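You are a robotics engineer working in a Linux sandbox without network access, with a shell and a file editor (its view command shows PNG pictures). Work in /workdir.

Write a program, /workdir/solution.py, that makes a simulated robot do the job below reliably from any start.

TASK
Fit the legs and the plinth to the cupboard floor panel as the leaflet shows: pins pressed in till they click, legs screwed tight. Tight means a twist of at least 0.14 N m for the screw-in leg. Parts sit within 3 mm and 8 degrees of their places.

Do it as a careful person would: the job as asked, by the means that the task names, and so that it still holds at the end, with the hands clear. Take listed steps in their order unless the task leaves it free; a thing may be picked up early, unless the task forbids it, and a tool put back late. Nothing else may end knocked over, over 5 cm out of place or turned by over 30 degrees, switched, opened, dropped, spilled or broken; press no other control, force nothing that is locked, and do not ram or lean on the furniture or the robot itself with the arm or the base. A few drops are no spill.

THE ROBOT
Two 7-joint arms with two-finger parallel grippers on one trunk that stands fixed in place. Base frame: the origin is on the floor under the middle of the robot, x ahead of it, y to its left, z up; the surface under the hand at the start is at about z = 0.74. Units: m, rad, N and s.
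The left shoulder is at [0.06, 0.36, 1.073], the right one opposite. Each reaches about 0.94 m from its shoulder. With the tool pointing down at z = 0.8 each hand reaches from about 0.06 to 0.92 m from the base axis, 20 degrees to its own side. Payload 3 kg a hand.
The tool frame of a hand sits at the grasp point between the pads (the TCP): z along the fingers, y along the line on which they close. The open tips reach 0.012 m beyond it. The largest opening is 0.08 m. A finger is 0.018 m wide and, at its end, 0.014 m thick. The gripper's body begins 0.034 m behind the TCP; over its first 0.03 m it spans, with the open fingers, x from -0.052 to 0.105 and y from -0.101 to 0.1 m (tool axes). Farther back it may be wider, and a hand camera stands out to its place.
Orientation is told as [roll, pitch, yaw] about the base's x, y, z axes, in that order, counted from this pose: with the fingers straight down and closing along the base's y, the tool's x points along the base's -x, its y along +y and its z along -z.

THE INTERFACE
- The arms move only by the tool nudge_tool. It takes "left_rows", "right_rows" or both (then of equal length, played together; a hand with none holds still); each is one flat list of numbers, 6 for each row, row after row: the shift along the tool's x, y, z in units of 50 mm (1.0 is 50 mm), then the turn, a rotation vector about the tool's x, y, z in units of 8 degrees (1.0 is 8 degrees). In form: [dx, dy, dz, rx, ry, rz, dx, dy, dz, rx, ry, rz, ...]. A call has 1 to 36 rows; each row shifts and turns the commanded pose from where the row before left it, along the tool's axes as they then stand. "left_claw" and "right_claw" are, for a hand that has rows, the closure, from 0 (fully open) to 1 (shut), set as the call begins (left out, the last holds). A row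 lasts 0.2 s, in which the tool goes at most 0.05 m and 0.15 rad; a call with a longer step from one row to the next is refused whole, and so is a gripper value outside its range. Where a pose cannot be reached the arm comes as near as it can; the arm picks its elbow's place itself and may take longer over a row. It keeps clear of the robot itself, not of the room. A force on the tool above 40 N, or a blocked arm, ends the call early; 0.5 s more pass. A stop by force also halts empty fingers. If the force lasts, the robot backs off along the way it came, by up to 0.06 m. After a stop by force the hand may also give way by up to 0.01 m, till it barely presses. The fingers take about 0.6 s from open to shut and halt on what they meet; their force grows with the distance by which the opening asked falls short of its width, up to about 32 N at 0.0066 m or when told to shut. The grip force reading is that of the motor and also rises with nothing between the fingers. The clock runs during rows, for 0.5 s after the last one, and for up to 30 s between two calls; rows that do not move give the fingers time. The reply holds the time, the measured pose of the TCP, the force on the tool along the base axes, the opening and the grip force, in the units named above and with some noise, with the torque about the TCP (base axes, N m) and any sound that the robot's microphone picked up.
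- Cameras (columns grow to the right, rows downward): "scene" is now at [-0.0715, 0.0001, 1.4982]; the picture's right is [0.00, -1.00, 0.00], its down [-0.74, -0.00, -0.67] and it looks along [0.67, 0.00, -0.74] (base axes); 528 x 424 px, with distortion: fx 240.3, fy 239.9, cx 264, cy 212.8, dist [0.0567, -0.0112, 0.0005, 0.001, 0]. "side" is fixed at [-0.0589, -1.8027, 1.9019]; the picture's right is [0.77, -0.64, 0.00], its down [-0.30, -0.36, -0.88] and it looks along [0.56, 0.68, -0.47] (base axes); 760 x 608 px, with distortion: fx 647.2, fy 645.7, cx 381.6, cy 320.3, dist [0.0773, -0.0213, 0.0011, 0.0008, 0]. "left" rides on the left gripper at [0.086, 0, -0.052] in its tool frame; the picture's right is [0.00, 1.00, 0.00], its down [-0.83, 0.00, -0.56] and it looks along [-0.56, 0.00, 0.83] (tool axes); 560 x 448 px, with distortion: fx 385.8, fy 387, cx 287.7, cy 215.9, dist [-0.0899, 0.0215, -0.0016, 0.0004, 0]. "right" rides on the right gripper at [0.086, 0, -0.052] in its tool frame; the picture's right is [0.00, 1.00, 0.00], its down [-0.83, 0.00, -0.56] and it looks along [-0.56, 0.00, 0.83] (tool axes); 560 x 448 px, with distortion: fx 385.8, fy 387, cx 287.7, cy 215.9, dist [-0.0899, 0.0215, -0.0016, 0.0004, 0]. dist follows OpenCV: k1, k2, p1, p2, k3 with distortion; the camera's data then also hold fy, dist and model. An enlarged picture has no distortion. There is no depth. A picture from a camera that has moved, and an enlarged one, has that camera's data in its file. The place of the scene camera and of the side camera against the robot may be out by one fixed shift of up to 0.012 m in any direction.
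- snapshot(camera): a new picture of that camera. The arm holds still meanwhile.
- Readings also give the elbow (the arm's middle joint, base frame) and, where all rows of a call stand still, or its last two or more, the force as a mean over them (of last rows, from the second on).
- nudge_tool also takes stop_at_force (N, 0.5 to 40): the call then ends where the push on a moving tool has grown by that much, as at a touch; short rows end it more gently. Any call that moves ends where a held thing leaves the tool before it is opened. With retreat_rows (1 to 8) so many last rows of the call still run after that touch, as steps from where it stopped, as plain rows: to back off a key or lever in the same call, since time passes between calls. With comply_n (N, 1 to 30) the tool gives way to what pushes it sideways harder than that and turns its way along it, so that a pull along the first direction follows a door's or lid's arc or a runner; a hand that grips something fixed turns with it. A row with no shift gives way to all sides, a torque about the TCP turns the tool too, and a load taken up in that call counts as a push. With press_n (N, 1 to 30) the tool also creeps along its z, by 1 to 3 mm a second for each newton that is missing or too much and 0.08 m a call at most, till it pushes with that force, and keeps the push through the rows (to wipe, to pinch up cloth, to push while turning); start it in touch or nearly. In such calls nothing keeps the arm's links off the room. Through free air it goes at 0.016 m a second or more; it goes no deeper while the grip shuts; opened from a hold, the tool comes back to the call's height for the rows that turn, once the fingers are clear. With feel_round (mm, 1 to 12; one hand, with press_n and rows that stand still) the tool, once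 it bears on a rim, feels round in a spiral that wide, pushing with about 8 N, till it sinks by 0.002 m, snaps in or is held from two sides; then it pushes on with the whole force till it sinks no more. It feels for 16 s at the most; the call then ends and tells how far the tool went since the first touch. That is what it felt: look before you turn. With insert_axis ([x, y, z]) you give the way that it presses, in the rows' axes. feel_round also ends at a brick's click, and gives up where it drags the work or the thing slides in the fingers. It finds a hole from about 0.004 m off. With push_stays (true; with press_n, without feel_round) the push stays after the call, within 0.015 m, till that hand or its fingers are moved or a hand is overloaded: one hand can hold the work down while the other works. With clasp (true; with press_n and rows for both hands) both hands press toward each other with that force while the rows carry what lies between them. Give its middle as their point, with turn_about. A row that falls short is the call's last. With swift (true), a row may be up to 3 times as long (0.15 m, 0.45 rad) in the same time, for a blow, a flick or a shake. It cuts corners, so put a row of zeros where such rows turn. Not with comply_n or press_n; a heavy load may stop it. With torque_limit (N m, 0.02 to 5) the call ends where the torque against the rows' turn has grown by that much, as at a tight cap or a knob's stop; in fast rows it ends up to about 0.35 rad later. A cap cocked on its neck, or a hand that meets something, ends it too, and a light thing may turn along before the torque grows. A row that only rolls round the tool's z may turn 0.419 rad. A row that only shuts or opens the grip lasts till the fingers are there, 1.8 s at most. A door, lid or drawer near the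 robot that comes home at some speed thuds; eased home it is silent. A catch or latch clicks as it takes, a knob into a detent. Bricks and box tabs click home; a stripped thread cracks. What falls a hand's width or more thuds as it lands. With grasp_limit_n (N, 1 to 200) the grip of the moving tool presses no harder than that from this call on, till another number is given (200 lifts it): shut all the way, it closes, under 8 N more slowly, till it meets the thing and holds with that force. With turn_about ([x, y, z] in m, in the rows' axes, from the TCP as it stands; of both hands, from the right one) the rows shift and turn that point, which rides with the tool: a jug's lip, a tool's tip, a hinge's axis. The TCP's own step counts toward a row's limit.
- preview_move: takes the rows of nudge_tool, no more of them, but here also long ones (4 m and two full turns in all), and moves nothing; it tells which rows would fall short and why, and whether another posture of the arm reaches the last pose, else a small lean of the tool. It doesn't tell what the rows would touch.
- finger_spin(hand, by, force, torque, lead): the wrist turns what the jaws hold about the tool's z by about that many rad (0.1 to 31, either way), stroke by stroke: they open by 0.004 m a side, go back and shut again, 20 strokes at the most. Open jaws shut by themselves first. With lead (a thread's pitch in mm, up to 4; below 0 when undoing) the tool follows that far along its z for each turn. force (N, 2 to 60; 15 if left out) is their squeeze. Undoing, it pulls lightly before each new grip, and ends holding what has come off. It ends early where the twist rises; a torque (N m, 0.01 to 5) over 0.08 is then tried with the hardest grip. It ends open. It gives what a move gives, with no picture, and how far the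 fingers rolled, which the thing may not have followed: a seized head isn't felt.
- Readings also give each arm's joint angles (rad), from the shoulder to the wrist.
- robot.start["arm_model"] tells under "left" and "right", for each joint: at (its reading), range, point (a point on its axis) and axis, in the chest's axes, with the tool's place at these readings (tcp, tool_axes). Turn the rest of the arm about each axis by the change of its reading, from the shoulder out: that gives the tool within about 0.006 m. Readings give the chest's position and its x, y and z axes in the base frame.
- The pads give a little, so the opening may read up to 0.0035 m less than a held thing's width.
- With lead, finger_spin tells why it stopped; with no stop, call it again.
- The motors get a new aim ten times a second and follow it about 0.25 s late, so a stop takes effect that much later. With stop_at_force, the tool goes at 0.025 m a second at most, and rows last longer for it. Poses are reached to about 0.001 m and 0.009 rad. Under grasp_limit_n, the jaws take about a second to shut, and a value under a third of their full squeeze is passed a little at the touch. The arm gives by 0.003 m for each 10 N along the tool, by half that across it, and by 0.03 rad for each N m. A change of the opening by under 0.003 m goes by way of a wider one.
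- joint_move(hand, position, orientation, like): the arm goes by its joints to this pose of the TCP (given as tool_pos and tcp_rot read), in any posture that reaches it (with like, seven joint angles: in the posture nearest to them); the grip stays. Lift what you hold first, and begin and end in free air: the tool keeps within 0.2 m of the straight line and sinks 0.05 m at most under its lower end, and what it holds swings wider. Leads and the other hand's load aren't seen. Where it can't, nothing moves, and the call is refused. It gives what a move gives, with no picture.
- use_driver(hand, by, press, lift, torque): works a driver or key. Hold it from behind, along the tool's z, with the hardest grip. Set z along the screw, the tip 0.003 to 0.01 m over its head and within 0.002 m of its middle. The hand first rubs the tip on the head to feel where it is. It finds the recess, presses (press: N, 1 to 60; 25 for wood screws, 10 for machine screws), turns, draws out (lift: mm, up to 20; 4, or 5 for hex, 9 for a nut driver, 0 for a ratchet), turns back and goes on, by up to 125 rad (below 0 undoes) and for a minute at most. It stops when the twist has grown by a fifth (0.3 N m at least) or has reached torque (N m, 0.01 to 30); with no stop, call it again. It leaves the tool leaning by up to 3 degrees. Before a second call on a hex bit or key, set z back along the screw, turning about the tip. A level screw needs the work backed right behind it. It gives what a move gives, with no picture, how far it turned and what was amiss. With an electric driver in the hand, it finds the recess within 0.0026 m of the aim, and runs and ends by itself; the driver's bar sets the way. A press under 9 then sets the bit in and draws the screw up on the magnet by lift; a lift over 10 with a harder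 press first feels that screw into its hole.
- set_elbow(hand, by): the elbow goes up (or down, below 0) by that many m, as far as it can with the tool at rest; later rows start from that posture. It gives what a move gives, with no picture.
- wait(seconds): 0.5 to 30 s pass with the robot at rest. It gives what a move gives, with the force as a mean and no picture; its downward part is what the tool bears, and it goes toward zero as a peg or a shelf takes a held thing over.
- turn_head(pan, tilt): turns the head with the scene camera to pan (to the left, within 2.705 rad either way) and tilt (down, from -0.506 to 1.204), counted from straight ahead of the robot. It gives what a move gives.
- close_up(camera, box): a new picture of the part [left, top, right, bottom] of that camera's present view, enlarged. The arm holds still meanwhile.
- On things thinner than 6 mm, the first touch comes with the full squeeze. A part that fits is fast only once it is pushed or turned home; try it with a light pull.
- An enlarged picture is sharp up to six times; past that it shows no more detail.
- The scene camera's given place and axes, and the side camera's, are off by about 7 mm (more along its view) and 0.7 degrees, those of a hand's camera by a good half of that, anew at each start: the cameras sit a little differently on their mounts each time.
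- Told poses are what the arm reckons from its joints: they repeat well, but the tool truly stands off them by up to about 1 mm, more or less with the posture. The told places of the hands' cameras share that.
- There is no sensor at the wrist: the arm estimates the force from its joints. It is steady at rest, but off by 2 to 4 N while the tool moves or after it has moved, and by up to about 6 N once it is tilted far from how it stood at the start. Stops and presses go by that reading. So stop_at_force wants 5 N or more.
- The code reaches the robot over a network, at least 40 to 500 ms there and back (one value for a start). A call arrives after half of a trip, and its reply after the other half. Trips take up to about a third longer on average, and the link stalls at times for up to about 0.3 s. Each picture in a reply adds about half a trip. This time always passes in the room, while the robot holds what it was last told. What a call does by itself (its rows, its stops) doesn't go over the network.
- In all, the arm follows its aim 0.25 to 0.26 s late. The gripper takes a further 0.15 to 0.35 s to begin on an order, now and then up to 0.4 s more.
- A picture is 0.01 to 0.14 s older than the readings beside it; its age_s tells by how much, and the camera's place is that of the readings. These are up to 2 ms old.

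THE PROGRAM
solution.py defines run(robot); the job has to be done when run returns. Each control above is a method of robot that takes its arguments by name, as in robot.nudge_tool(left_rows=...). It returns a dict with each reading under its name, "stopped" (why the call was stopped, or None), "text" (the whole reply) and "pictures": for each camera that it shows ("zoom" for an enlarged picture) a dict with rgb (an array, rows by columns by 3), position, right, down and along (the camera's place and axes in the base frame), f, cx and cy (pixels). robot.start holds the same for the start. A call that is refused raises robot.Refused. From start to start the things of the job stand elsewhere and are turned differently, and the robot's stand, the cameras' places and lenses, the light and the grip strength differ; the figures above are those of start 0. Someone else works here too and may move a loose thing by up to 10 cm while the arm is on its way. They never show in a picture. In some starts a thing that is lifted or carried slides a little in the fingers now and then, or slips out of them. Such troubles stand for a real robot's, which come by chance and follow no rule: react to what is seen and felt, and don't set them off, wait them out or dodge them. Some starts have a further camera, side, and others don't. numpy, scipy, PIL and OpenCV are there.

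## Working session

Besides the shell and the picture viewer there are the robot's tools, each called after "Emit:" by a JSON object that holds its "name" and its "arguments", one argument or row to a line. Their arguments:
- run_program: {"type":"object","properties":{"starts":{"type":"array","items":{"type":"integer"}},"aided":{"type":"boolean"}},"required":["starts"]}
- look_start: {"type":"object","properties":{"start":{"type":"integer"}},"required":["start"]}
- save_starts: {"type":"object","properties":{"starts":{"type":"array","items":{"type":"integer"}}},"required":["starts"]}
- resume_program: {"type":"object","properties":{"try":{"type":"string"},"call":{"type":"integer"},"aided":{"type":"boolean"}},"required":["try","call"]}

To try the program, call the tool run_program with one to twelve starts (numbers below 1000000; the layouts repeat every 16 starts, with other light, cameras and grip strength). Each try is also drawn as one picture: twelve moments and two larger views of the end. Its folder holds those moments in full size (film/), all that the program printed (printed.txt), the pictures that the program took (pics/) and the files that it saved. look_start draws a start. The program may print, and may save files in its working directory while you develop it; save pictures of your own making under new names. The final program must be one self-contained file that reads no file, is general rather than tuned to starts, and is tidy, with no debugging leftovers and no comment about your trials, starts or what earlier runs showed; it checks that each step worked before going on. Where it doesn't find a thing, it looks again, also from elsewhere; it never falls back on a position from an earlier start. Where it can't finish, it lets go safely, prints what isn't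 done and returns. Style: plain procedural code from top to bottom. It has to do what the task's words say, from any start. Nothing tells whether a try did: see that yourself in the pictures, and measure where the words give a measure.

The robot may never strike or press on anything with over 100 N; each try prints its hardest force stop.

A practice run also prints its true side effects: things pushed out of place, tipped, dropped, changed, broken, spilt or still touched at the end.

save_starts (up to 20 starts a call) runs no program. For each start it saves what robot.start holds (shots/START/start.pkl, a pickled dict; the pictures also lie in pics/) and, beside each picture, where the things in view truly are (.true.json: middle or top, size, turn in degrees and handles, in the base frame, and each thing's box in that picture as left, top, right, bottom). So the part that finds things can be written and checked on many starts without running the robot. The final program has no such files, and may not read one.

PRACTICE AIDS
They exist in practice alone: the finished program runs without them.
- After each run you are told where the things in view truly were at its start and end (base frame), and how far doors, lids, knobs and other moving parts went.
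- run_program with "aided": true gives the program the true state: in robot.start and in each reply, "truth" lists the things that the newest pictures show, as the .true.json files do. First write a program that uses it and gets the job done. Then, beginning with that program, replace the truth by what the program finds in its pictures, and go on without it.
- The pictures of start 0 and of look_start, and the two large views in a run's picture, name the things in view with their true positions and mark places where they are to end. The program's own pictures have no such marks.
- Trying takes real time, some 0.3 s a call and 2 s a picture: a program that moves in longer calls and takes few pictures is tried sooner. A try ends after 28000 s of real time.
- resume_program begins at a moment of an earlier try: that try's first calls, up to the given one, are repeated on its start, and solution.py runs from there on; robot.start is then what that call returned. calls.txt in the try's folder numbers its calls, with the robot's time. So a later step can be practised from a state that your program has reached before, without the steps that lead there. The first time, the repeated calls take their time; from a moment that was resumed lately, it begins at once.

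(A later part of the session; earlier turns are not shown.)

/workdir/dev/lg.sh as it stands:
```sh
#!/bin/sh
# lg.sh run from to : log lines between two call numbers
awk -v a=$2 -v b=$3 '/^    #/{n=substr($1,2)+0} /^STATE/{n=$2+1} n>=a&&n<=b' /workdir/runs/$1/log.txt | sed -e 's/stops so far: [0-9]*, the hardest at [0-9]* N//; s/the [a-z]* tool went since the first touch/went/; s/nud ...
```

View /workdir/runs/034_start76/film.png

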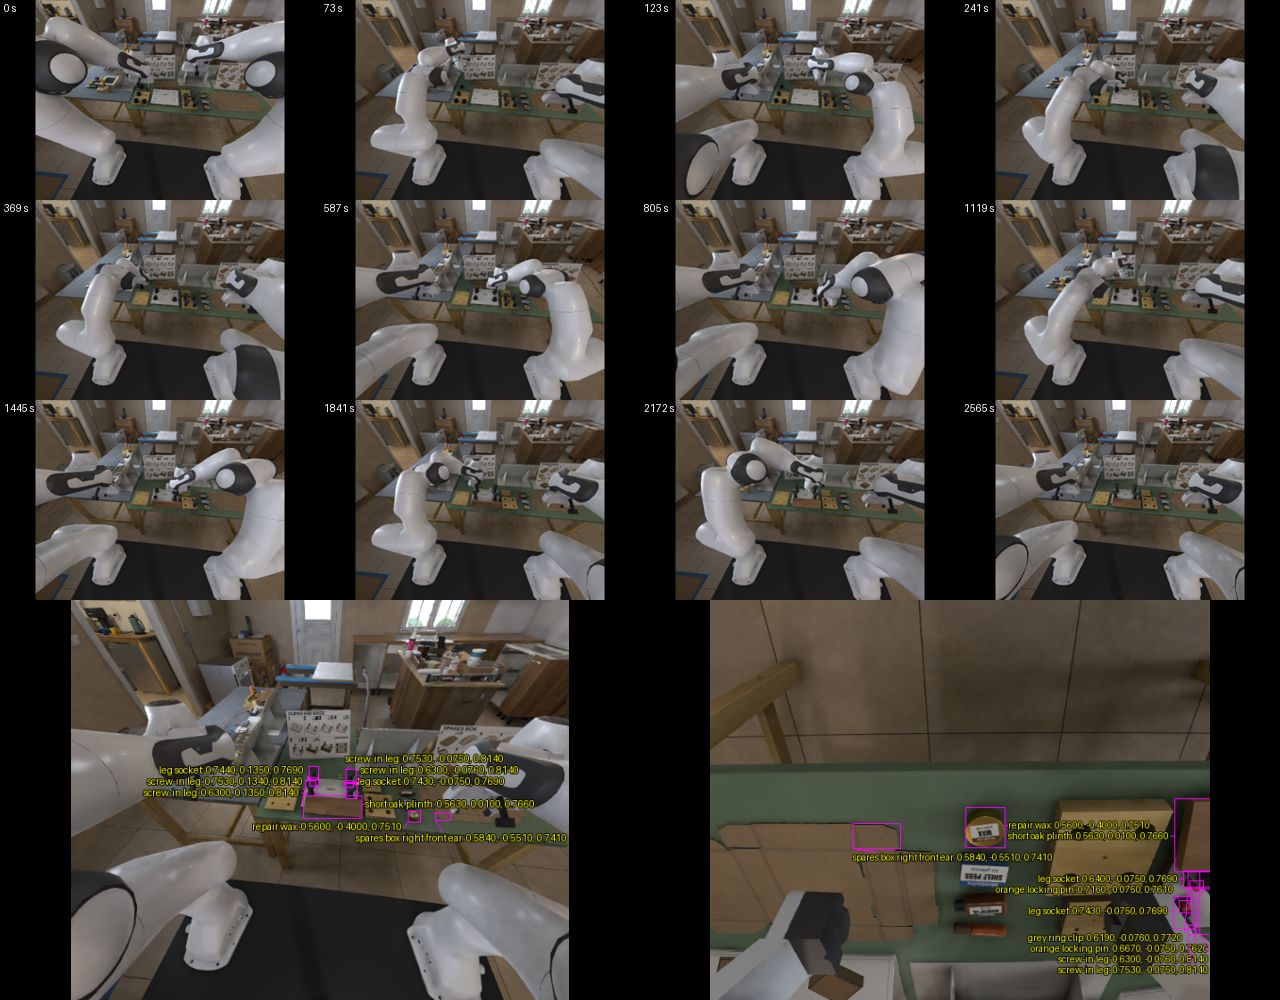

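```bash
cd /workdir && dev/lg.sh 034_start76 608 650 220; ls runs/034_start76/dbg | awk '$0>"610" && $0<"700"' | head -40
```

```text
#608 1771s l rows=1 (61.6,104.5,109.3 t0.4 y179.8) F [0.9 0.5 0.8] o55.0 
INSERT in
#609 1841s l finger by=31 force=20 torque=0.25 lead=4 (60.9,104.1,99.1 t1.1 y46.8) F [ 1.4 1.2 -1.4] o70.2 fingers rolled: 19.007 | strokes: 8 | stopped: the twist at the wrist rose to the torque asked for J[ 0. 0.85 0.4
 refit leg grade 0.70 (62.7,104.9,34.6 t0.3 y-0.9) moved [ 1.2 -0.1 0.4 0.1 0.2 -0.9]
 refit leg grade 0.70 (62.7,105.0,34.7 t0.3 y-0.4) moved [ 1.2 -0. -3.5 0.1 0.2 -0.4]
 refit leg grade 0.48 (61.5,105.7,41.8 t0.3 y-0.1) moved [ 0. 0.7 -0.4 -0.2 -0.2 -0.1]
 refit leg grade 0.39 (62.2,104.7,45.4 t0.3 y-0.1) moved [ 0.7 -0.3 -0.8 -0.2 -0.2 -0.1]
SEATED True leg [ 1.2 -0.1 0.4 0.1 0.2 -0.9]
SCREWED True
#611 1844s l rows=2 claw=0.12 (60.9,104.1,99.1 t1.1 y46.8) F [ 1.3 1.2 -1.2] o70.2 
#612 1846s l rows=6 (59.7,104.0,144.5 t1.1 y46.8) F [1.5 0.3 0. ] o70.2 
STATE 612
ROUTE plinth (-160.7,-19.7,-17.3 t0.1 y-0.0) left c0.5 tool (-168.7,-19.7,71.7 t0.0 y90.0) mis0 w16 -> (-111.3,0.0,0.0 t0.0 y0.0) real 2507 cpu 267
#613 1850s l rows=10 claw=0.71 (-168.4,-19.9,186.8 t0.4 y90.0) F [ 1.7 0.4 -0.6] o23.0 
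 refit plinth grade 0.90 (-160.2,-19.0,-17.3 t0.0 y-0.1) moved [ 0.6 0.7 -0. 0. 0. -0.1]
#615 1855s l rows=6 saf=12 (-168.5,-19.3,116.7 t0.1 y90.0) F [ 0.6 -0.5 0.6] o23.0 
 refit plinth grade 0.90 (-160.0,-19.1,-17.5 t0.0 y-0.2) moved [ 0.2 -0. -0.1 -0. -0. -0. ]
#617 1858s l rows=2 (-168.5,-19.3,116.8 t0.1 y90.0) F [ 0.6 -0.7 0.5] o23.0 
#618 1859s l rows=2 (-167.4,-18.8,116.8 t0.1 y89.6) F [ 0.8 -0.6 0.8] o23.0 
#619 1860s l rows=2 (-167.4,-18.9,116.8 t0.1 y89.6) F [ 0.8 -0.6 0.7] o23.0 
#620 1862s l rows=2 (-168.4,-19.3,116.9 t0.1 y90.0) F [ 1.5 -0.4 0.6] o23.0 
#621 1864s l rows=4 saf=9 (-168.4,-19.1,79.7 t0.1 y90.0) F [1.4 1.2 0.2] o23.0 
#622 1866s l rows=2 saf=9 (-168.5,-19.2,71.3 t0.1 y90.0) F [ 1.8 0.7 -0.1] o23.0 
#623 1867s l rows=1 claw=1.0 (-168.4,-19.1,71.4 t0.1 y90.0) F [2.3 0.5 0.2] o15.9 
#624 1870s l rows=5 saf=16 (-167.7,-18.3,103.9 t0.0 y90.0) F [1.9 0.4 0.9] o0.0 stopped in row 5 (left hand): the held thing left the tool; the commanded pose is now the measured one 
SETBACK a plinth has slipped out of the left hand
#625 1871s r wait seconds=0.5 (-341.0,-450.6,290.4 t0.4 y-179.9) F [0.1 1. 0. ] o63.3 
#626 1873s r wait seconds=0.5 (-341.0,-450.6,290.4 t0.4 y-179.9) F [0.3 0.9 0. ] o63.3 
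FORGET plinth (-159.6,-18.3,15.1 t0.1 y-0.2)
#627 1875s l rows=6 (-168.0,-18.5,148.9 t0.1 y90.0) F [ 0.9 -0.7 1.1] o0.0 
#628 1880s l rows=13 claw=0.0 (-82.7,25.6,325.2 t11.9 y30.0) F [1.5 1.6 0.5] o80.0 
#630 1886s l rows=22 claw=0.0 (-235.9,25.9,324.3 t11.9 y150.0) F [ 0.7 1.3 -0.1] o80.0 
#632 1890s l rows=13 (-342.0,389.6,290.1 t0.3 y179.8) F [ 1.3 0.2 -1.7] o80.0 
#633 1895s r rows=17 claw=0.0 (-159.8,-105.4,326.4 t11.9 y-90.2) F [-1.1 2. 0.6] o80.0 
STOCK False 
#635 1915s r rows=13 claw=0.0 (-291.1,-94.5,300.3 t0.3 y-149.8) F [-0.4 -0.3 1.1] o80.0 
#637 1921s r rows=23 claw=0.0 (-157.6,-30.4,336.9 t29.0 y90.0) F [-0.3 -2.4 0.2] o80.0 J[-0.39 0.01 0.95 2.09 0.57 0.85 1.79] low 451/451
#639 1930s r rows=36 claw=0.0 (-27.6,-94.8,300.0 t0.3 y-29.8) F [-0.3 1.1 1.5] o80.0 
#640 1932s r rows=2 claw=0.0 (-27.6,-94.7,300.1 t0.3 y-29.9) F [-1.4 1.9 2. ] o80.0 
STOCK False 
STATE 641
ROUTE none []
UNWIND right [-0.4 0.7 1.2 1.5 -0.7 1.3 -1.8]
#642 1956s r rows=2 (-27.1,-94.7,340.7 t0.3 y-29.9) F [ 0.9 -0.8 -0.2] o80.0 
#643 1960s r joint_ position=[0.58, -0.25, 1.12] orientation=[0, 0, 0] like=[0.12885701873768501, -0.08160188860049176, 0.0775020131292533, 2.0370125459105854, 0.006787538567388313, 1.185971456493228, 0.2033854403763804]
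#644 1963s r rows=11 (-340.8,-449.9,289.7 t0.3 y-179.9) F [1.5 0.5 1.1] o80.0 
#645 1968s l rows=17 claw=0.0 (-2.3,52.2,329.4 t25.0 y105.3) F [ 2.2 0.2 -0.7] o80.0 
#647 1972s l rows=13 claw=0.0 (4.4,76.0,203.5 t0.3 y59.8) F [ 1.9 -0.2 0.1] o80.0 
#649 1977s l rows=13 claw=0.0 (-96.8,67.5,203.7 t0.3 y130.0) F [ 1.4 0.8 -0.9] o80.0 
610_leg0.jpg
610_refit.pkl
614_plinth0.jpg
616_plinth1.jpg
```

```bash
cd /workdir && cat src/a_head.py src/e_parts.py src/h_room.py src/i_move.py
```

```text
"""Fit sockets, pins, ring clips, legs and the plinth to the cupboard floor panel, in the leaflet's order."""
from types import SimpleNamespace as Record

import cv2
import numpy as np
from scipy import ndimage
from scipy.spatial import ConvexHull
from scipy.spatial.transform import Rotation

MM = 0.001
DEG = np.pi / 180
HANDS = ("left", "right")
UP = np.array([0.0, 0.0, 1.0])


# ---------------------------------------------------------------- poses (4 x 4 matrices)

def pose(place=(0, 0, 0), axes=None):
    T = np.eye(4)
    T[:3, 3] = place
    if axes is not None:
        T[:3, :3] = axes
    return T


def turn(axis, angle):
    """A pose that turns about the x (0), y (1) or z (2) axis."""
    T = np.eye(4)
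    i, j = (axis + 1) % 3, (axis + 2) % 3
    T[i, i] = T[j, j] = np.cos(angle)
    T[j, i] = np.sin(angle)
    T[i, j] = -T[j, i]
    return T


def step_pose(d):
    """The pose of a small step: three shifts and a rotation vector."""
    return pose(d[:3], cv2.Rodrigues(np.array(d[3:6], float))[0])


def pose_step(T):
    return np.r_[T[:3, 3], Rotation.from_matrix(T[:3, :3]).as_rotvec()]


def inverse(T):
    return pose(-T[:3, 3] @ T[:3, :3], T[:3, :3].T)


def carry(T, points):
    return np.asarray(points) @ T[:3, :3].T + T[:3, 3]


def shifted(T, by):
    return pose(T[:3, 3] + by, T[:3, :3])


def unit(v):
    return v / np.maximum(np.linalg.norm(v, axis=-1, keepdims=True), 1e-12)


def thinned(points, most):
    return points[::len(points) // most + 1]


def angle_between(a, b):
    return float(np.arccos(np.clip(unit(a) @ unit(b), -1, 1)))


def wrapped(angle):
    return (angle + np.pi) % (2 * np.pi) - np.pi


def heading(T):
    return float(np.arctan2(T[1, 0], T[0, 0]))


def swung(T, axis, to):
    """The pose turned by the shortest way so that a direction (in its own axes) points as asked."""
    now = T[:3, :3] @ axis
    swing = step_pose(np.r_[0, 0, 0, unit(np.cross(now, to)) * angle_between(now, to)])
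    return pose(T[:3, 3], (swing @ T)[:3, :3])


def upright(T):
    return swung(T, UP, UP)


# ---------------------------------------------------------------- the parts, the bench and the hand
# The bench frame lies on the panel's top, in the middle of its holes: x away from the robot, y to its left.

def orientations(steepest, step, yaws):
    """Rotations that lean the z axis by up to that much in all directions, each with so many turns about it."""
    rings = [(lean, spread(0, 2 * np.pi, step * DEG / max(np.sin(lean), 0.01)))
             for lean in np.arange(0, steepest + 1, step) * DEG]
    return np.array([(turn(2, way) @ turn(1, lean) @ turn(2, yaw - way))[:3, :3] for lean, ways in rings
                     for way in ways for yaw in np.arange(yaws) * 2 * np.pi / yaws])


def make_kind(name, count, solids, cuts, spacing, fittings=(), **facts):
    """A kind of part. core: a ball inside it (x, y, z, radius in mm). turns: how it may lie."""
    kind, body = make_shape(solids + list(fittings), cuts, spacing, spacing), make_shape(solids, cuts, spacing, 10)
    corners = body.edges[ConvexHull(body.edges).vertices].astype(np.float32)
    vars(kind).update(facts, name=name, count=count, body=body, corners=thinned(corners, 100))
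    return kind


SOCKET = make_kind(
    "socket", 4, [rod(27.8, 0, 4.3), rod(19, 4.3, 32), rod(19, 32, 33, top_radius=18), rod(7, -12, 0),
                  block(20, 46.6, -10.8, 10.8, 0, 4.3), block(17, 25.6, -4.5, 4.5, 1, 15.4)],
    [rod(13.5, 8, 33), rod(4.5, 0, 4.3, 37)], 2.0,
    colour="dark", core=(0, 0, 16, 14), rests=(8, 36), cell=4 * MM, turns=orientations(180, 36, 9), round=False,
    entry=12 * MM, thread=0, push=14)
PIN = make_kind(
    "pin", 4, [rod(7, 0, 11.5), rod(3.85, -15.1, 0), rod(2.95, -16, -15.1, top_radius=3.85)], [], 1.0,
    colour="orange", core=(0, 0, 5.8, 3), rests=(-10, 28), cell=2.5 * MM, turns=orientations(180, 22.5, 1), round=True,
    entry=16 * MM, thread=0, push=26)
CLIP = make_kind(
    "clip", 2, [rod(23.7, 0, 13.2), block(-46, -21, -8.9, 8.9, 0, 13.2)],
    [rod(19.65, 0, 13.2), rod(4.25, 0, 13.2, -38), block(15, 30, -5.1, 5.1, 0, 13.2)], 2.0,
    colour="grey", core=(-27, 0, 6.6, 3), rests=(0, 24), cell=3 * MM, turns=orientations(90, 30, 14), round=False,
    entry=28.5 * MM, thread=0, push=8)
LEG = make_kind(
    "leg", 4, [rod(27.3, 56, 64.5), rod(27.3, 64.5, 66.5, top_radius=25.8), rod(15.9, 2, 56), rod(17.3, 0, 2),
               rod(11.9, -19.5, 0), rod(10.5, -21.5, -19.5, top_radius=11.9)], [rod(19.3, 66, 66.5)], 2.5,
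    colour="dark", core=(0, 0, 35, 13), rests=(4, 62), cell=4 * MM, turns=orientations(180, 18, 1), round=True,
    entry=21.5 * MM, thread=12.6 * MM, push=6)
PLINTH = make_kind(
    "plinth", 1, [block(-16, 0, -147.2, 147.2, 0, 98)], [], 4.0,
    [s for y in (105, -105) for s in (block(0, 2, y - 12, y + 12, 22, 52), block(0, 17.5, y - 7, y + 7, 22, 33),
                                      rod(3.2, 10.5, 22, 11.7, y))],
    colour="oak", core=(-8, 0, 60, 5), rests=(45, 70), cell=6 * MM, turns=orientations(0, 15, 72), round=False,
    entry=7.2 * MM, thread=0, push=14)

SOCKET_HOLES = [(x, y) for x in (61.5, -61.5) for y in (105, -105)]
PIN_HOLES = [(x, y) for x in (24.5, -24.5) for y in (105, -105)]
PANEL = make_shape([block(-136.5, 103.5, -150, 150, -18, 0)],
                   [rod(7.5, -18, 0, *at) for at in SOCKET_HOLES] + [rod(3.9, -18, 0, *at) for at in PIN_HOLES],
                   edge_spacing=6, skin_spacing=20)

# What is fixed round the panel: the three racks, the clamps and the blocks that steady the plinth.
TABLE = -18 * MM
SOCKET_RACK = block(-166.5, 38.5, 183, 340, -18, -2)
JIG = Record(cuts=[], solids=PANEL.solids + [
    SOCKET_RACK, block(-166.5, -6.5, -335, -190, -18, 8),
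    block(23.5, 123.5, -290, -190, -18, -2), block(-9.5, 10.5, 141, 162, -18, 4), block(-9.5, 10.5, -162, -141, -18, 4),
    block(225, 420, -420, -151, -18, -12)
] + [block(x, x + 11, y - 12, y + 12, -18, -6) for x in (126, 157) for y in (60, -60)])
RACK_HOLES = ([rod(8.3, -18, 8, x, y) for x in (-126.5, -18.5) for y in (218, 305)]
              + [rod(13, -18, 8, x, y) for x in (-131.5, -41.5) for y in (-218, -305)]
              + [rod(4.5, -18, 8, x, y) for x in (48.5, 98.5) for y in (-215, -265)])
WORK_AREA = block(-212, 290, -440, 372, -18, 125)
CLUTTER = block(-168, 125, -570, -388, -18, 12)
OVERHANGS = [block(40, 480, 445, 600, -18, 272), block(272, 420, -490, -100, -18, 243)]


def finger_blocks(opening):
    """Both fingers in the tool's frame."""
    o = opening / 2 / MM
    return [block(-x, x, *sorted((side * (o + inner), side * (o + outer))), z0, z1) for side in (1, -1)
            for x, inner, outer, z0, z1 in ((9, 0, 14, -7, 12), (10, 4, 20, -16, -7), (10.5, 8, 26, -36, -16))]


HAND_BODY = [block(-24, 24, -104, 104, -60, -33), block(-33, 33, -104, 104, -100, -60),
             block(-54, 0, -25, 25, -100, -42), block(58, 107, -21, 21, -85, -33), block(28, 97, -12, 12, -125, -68)]
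WRIST = [rod(50, -130, -85), rod(72, -260, -130)]
BODY_CLOUD = np.vstack([make_shape(HAND_BODY, skin_spacing=10).skin, make_shape(WRIST, skin_spacing=17).skin])
FINGER_CLOUD = make_shape(finger_blocks(0)[:3], skin_spacing=4.7).skin

# The forearm's underside: balls, placed from the wrist toward the elbow and toward the arm's inner side.
FOREARM = np.array([(0, -5), (0, 40), (0, 80), (70, 0), (70, 75), (150, 0), (150, 60), (230, 0)]) * MM
BALL = 58 * MM * np.array([(turn(2, way) @ turn(1, lean))[:3, 2] for lean, count in ((2.85, 4), (2.35, 10), (1.7, 12))
                           for way in spread(0, 2 * np.pi, 2 * np.pi / count)])


def finger_cloud(opening):
    finger = FINGER_CLOUD + [0, opening / 2, 0]
    return np.vstack([finger, finger * [1, -1, 1]])


def hand_cloud(opening):
    return np.vstack([finger_cloud(opening), BODY_CLOUD])


def hand_shape(opening):
    return Record(solids=finger_blocks(opening) + HAND_BODY + WRIST, cuts=[], middle=np.zeros(3), radius=0.25)


# ---------------------------------------------------------------- height maps of the bench

CELL = 1.5 * MM
MAP_CORNER = np.array([-330, -570]) * MM
MAP_POINTS = MAP_CORNER + CELL * np.stack(np.meshgrid(np.arange(580), np.arange(760), indexing="ij"), -1)


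def cells(points):
    i = np.clip((points[..., :2] - MAP_CORNER) / CELL + 0.5, 0, np.array(MAP_POINTS.shape[:2]) - 1).astype(np.int32)
    return i[..., 0] * MAP_POINTS.shape[1] + i[..., 1]


def widened(heights, by):
    side = 2 * int(round(by / CELL)) + 1
    brush = cv2.getStructuringElement(cv2.MORPH_ELLIPSE if side > 3 else cv2.MORPH_RECT, (side, side))
    return cv2.dilate(heights, brush)


def footprint(s):
    return solid_gap(s, np.dstack([MAP_POINTS, np.full(MAP_POINTS.shape[:2], (s.lo[2] + s.hi[2]) / 2)])) < 0


JIG_HEIGHTS = np.max([np.where(footprint(s), s.hi[2], TABLE) for s in JIG.solids], axis=0).astype(np.float32)
HOLLOW = np.any([footprint(s) for s in PANEL.cuts + RACK_HOLES], axis=0)


def fixed_heights(far_edge):
    """The table, the jig, the clutter and the leaflets' stands: one leans away from the parts, two toward them."""
    x, y = MAP_POINTS[..., 0], MAP_POINTS[..., 1]
    beyond = np.max([x - far_edge, -0.5 - y, np.minimum(y - 0.41, x - 0.04), np.minimum(x - 0.235, -0.15 - y)], axis=0)
    slopes = TABLE + np.clip(beyond / np.tan(25 * DEG), 0, 0.29)
    blocks = [np.where(footprint(s), s.hi[2], TABLE) for s in OVERHANGS + [CLUTTER]]
    return np.max([JIG_HEIGHTS, slopes] + blocks, axis=0).astype(np.float32)


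def bedrock(things):
    """The heights under which no part can lie: the jig with its holes, and the plinth."""
    solid = Record(ground=np.where(HOLLOW, np.float32(TABLE), JIG_HEIGHTS))
    return -widened(-heights_with(solid, [t for t in things if t.kind is PLINTH]), 3 * CELL)


def table_edge(views):
    """For each column of the map, where the bare table ends at the foot of the leaflet."""
    plane = np.dstack([MAP_POINTS, np.full(MAP_POINTS.shape[:2], TABLE)])
    green = sum(in_frame(v, uv) * sample(colour_mask(v.tones / v.arm.white, "green"), uv)
                for v, uv in ((v, project(v, plane)) for v in views))
    bare = ndimage.binary_opening(green > 0, iterations=3)
    return np.maximum(ndimage.median_filter((bare * MAP_POINTS[..., 0]).max(axis=0), 61), 0.255)


def heights_with(world, things):
    """The height map with these things on it."""
    heights = world.ground.copy()
    for t in things:
        points = carry(t.pose, t.kind.skin)
        np.maximum.at(heights.reshape(-1), cells(points), points[:, 2])
    return -widened(-widened(heights, 2 * CELL), 2 * CELL)


def sunk(heights, poses, cloud):
    """For each pose of a point cloud: how deep it reaches into the map (below 0: it is clear by that much)."""
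    points = (cloud @ poses[:, :3, :3].transpose(0, 2, 1) + poses[:, None, :3, 3]).astype(np.float32)
    return (heights.take(cells(points)) - points[..., 2]).max(axis=1)


# ---------------------------------------------------------------- moving about and looking (bench frame)

class Setback(Exception):
    """A step didn't work out; the things concerned have to be looked at again."""


def tool_of(arm):
    return inverse(arm.bench) @ arm.tool


def aim_of(arm):
    return inverse(arm.bench) @ arm.aim


def slipped(arm):
    return arm.held and arm.opening < arm.width - 4 * MM


def drive(arm, path, opening, **options):
    reply = follow(arm, path, None if opening is None else 1 - opening / 0.08, **options)
    if slipped(arm):
        raise Setback("a %s has slipped out of the %s hand" % (arm.held.kind.name, arm.hand))
    return reply


def move(arm, stops, step=0.045, opening=None, **options):
    return drive(arm, reach_path(arm, [arm.bench @ T for T in stops], step), opening, **options)


def stay(arm, rows=1, opening=None, **options):
    return drive(arm, [arm.aim] * rows, opening, **options)


def correct_aim(arm):
    """At rest and without a load, the tool shows how far the reckoned aim has drifted."""
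    distance, angle = pose_gap(arm.aim, arm.tool)
    share = 1 if distance > 1.5 * MM or angle > 0.015 else 0.4
    arm.aim = arm.aim @ step_pose(share * pose_step(inverse(arm.aim) @ arm.tool))


def glide(arm, stops, step=0.045, opening=None, **options):
    """A move through free air that ends at rest."""
    reply = move(arm, list(stops) + [stops[-1]], step, opening, **options)
    correct_aim(arm)
    if reply["stopped"]:
        raise Setback("the %s hand was stopped on its way: %s" % (arm.hand, reply["stopped"]))


def settle(arm, target):
    """Go the last short way to a pose, and make up for what is left over."""
    for _ in range(4):
        glide(arm, [target], 0.02)
        distance, angle = pose_gap(tool_of(arm), target)
        if distance < 0.6 * MM and angle < 0.009:
            break


def forearms(arm, joints):
    """For many sets of joint angles: points on the underside of the forearm."""
    _, places, axes = forward(arm, joints)
    inward = -np.sign(arm.points[0, 1] * arm.axes[5, 1]) * axes[:, 5]
    centres = places[:, None, 4] + FOREARM @ np.stack([unit(places[:, 3] - places[:, 4]), inward], axis=1)
    return (carry(inverse(arm.bench), centres)[:, :, None] + BALL).reshape(len(joints), -1, 3).astype(np.float32)


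def postures(arm, tools):
    """For many tool poses: how easy they are for the arm, and where its forearm is."""
    joints, ease = solve_joints(arm, arm.bench @ tools)
    return ease, forearms(arm, joints)


def ease_of(arm, tools, heights):
    """How easy these poses are for the arm; below 0 they are too hard, or the forearm would touch something."""
    ease, forearm = postures(arm, tools)
    return np.where((heights.take(cells(forearm)) > forearm[..., 2]).any(axis=1), -1, ease)


def obstacles(world, arm, margin):
    """The heights that this hand has to clear: the parts, and the other hand if it holds one."""
    hands = [Record(kind=Record(skin=hand_cloud(a.opening)), pose=tool_of(a))
             for a in world.arms if a is not arm and a.held]
    heights = heights_with(world, [t for t in world.things if t is not arm.held] + world.ghosts + hands)
    return np.maximum(widened(np.where(world.ground > 20 * MM, np.float32(0), heights), margin), world.ground - margin)


def way_across(arm, target, heights, cloud):
    """The lowest clear way to a place over the target: straight, or else turning the hand over the panel."""
    here, ways = aim_of(arm), []
    for level in min(here[2, 3], target[2, 3]) + np.arange(0, 0.32, 0.025):
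        ends = [shifted(T, UP * max(level - T[2, 3], 0)) for T in (here, target)]
        inward = [pose(np.r_[np.clip(T[:2, 3], [-0.3, -0.3], [0.09, 0.24]), T[2, 3]], T[:3, :3]) for T in ends]
        for between in ([], inward, [swung(T, UP, -UP) for T in inward]):
            stops = [ends[0], *between, ends[1]]
            path = reach_path(Record(**{**vars(arm), "aim": arm.bench @ ends[0]}), arm.bench @ np.array(stops), 0.02)
            path = inverse(arm.bench) @ np.array(path)
            fault = max(sunk(heights, path, cloud).max() + 12 * MM, 0)
            ease = [-1] if fault else ease_of(arm, path, heights)
            if min(ease) > np.clip(min(ease[0], ease[-1]), -0.1, 0.1) - 0.08:
                return stops
            ways.append((fault - 10 * MM * min(ease), stops))
    return min(ways, key=lambda way: way[0])[1]


def wound_up(arm):
    """Whether the arm has drifted out of its usual posture, with the elbow swung out or a joint flipped over."""
    usual = solve_joints(arm, arm.tool[None])[0][0]
    elbows = forward(arm, np.array([usual, arm.joints]))[1][:, 3]
    flipped = abs(usual - arm.joints)[[0, 4]].max() > 1.5
    return flipped or np.linalg.norm(elbows[0] - elbows[1]) > (0.2 if arm.held else 0.1)


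def unwind(arm):
    """Bring the arm back into its usual posture, high over the bench."""
    glide(arm, [shifted(aim_of(arm), (0.34 - aim_of(arm)[2, 3]) * UP)])
    place = [0.58, 0.25 if arm.hand == "left" else -0.25, 1.12]
    usual = solve_joints(arm, (pose(place) @ DOWNWARD)[None])[0][0].tolist()
    try:
        take_readings(arm, arm.robot.joint_move(hand=arm.hand, position=place, orientation=[0, 0, 0], like=usual))
    except arm.robot.Refused:
        take_readings(arm, arm.robot.set_elbow(hand=arm.hand, by=0.3))
    arm.aim = arm.tool


def travel(world, arm, target, opening=None):
    """Take the hand, with what it holds, up, across and down to a pose; the other hand makes room if it is empty."""
    for other in world.arms:
        if other is not arm and not other.resting and not other.held:
            rest(world, other)
    arm.resting = False
    cross(world, arm, target, opening)


def cross(world, arm, target, opening=None):
    """Go to a pose by a way that clears the known things, and a leg wherever it may have been put."""
    heights = np.maximum(obstacles(world, arm, 12 * MM), np.float32(65 * MM))
    cloud = hand_cloud(max(arm.opening, opening or 0))
    if arm.held:
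        cloud = np.vstack([cloud, carry(arm.grip, arm.held.kind.skin[::5])])
    correct_aim(arm)
    for attempt in range(3):
        if attempt == 2 or wound_up(arm):
            unwind(arm)
        glide(arm, way_across(arm, target, heights, cloud) + [target], opening=opening)
        distance, angle = pose_gap(tool_of(arm), target)
        if distance < 4 * MM and angle < 0.04:
            return
    raise Setback("the %s hand doesn't reach its aim" % arm.hand)


def rest(world, arm):
    """Put the hand away, high at its own side."""
    cross(world, arm, inverse(arm.bench) @ pose([0.35, 0.42 if arm.hand == "left" else -0.42, 1.05]) @ DOWNWARD)
    arm.resting = True


def picture(arm, place=None, size=None):
    """A picture from the hand's camera without distortion: the whole view, or a part of that size round a place."""
    rows, columns = arm.picture["rgb"].shape[:2]
    box = np.array([0, 0, columns, rows], float)
    if place is not None:
        q = carry(inverse(tool_of(arm) @ arm.lens @ arm.mount), place)
        half = box[2:] / 2 * np.clip(arm.picture["f"] * size / max(q[2], 0.03) / rows, 1 / 6, 1)
        middle = arm.picture["f"] * q[:2] / max(q[2], 0.03) + [arm.picture["cx"], arm.picture["cy"]]
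        middle = np.clip(middle, half, box[2:] - half)
        box = np.r_[middle - half, middle + half]
    zoom = arm.robot.close_up(camera=arm.hand, box=[float(b) for b in box])["pictures"]["zoom"]
    note_tool(arm, told_camera(zoom) @ inverse(arm.lens))
    return make_view(arm, zoom)


def look(world, arms, place, distance, yaw, lean):
    """A whole view of a place, from as near to that side (yaw) and that lean from the vertical as an arm can."""
    ways = [(abs(dy) + 2 * abs(dl), turn(2, yaw + dy) @ turn(1, 34 * DEG - lean - dl) @ DOWNWARD)
            for dy in np.arange(-12, 12) * 15 * DEG for dl in np.arange(-1, 4) * 9 * DEG]
    choices = []
    for arm in arms:
        tools = np.array([shifted(T, place - carry(T @ arm.lens, distance * UP)) for _, T in ways])
        heights = widened(obstacles(world, arm, 12 * MM), 10 * MM)
        sight = carry(arm.lens, np.linspace(0, 0.55 * distance, 12)[:, None] * UP)
        clear = sunk(heights, tools, np.vstack([hand_cloud(0.08), sight])) < -20 * MM
        good = clear & (ease_of(arm, tools, heights) > 0.12)
        choices += [(ways[i][0] + 0.5 * arm.resting, arm, tools[i]) for i in np.flatnonzero(good)]
    if not choices:
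        return []
    _, arm, tool = min(choices, key=lambda c: c[0])
    travel(world, arm, tool, opening=0.08)
    return [picture(arm)]
```

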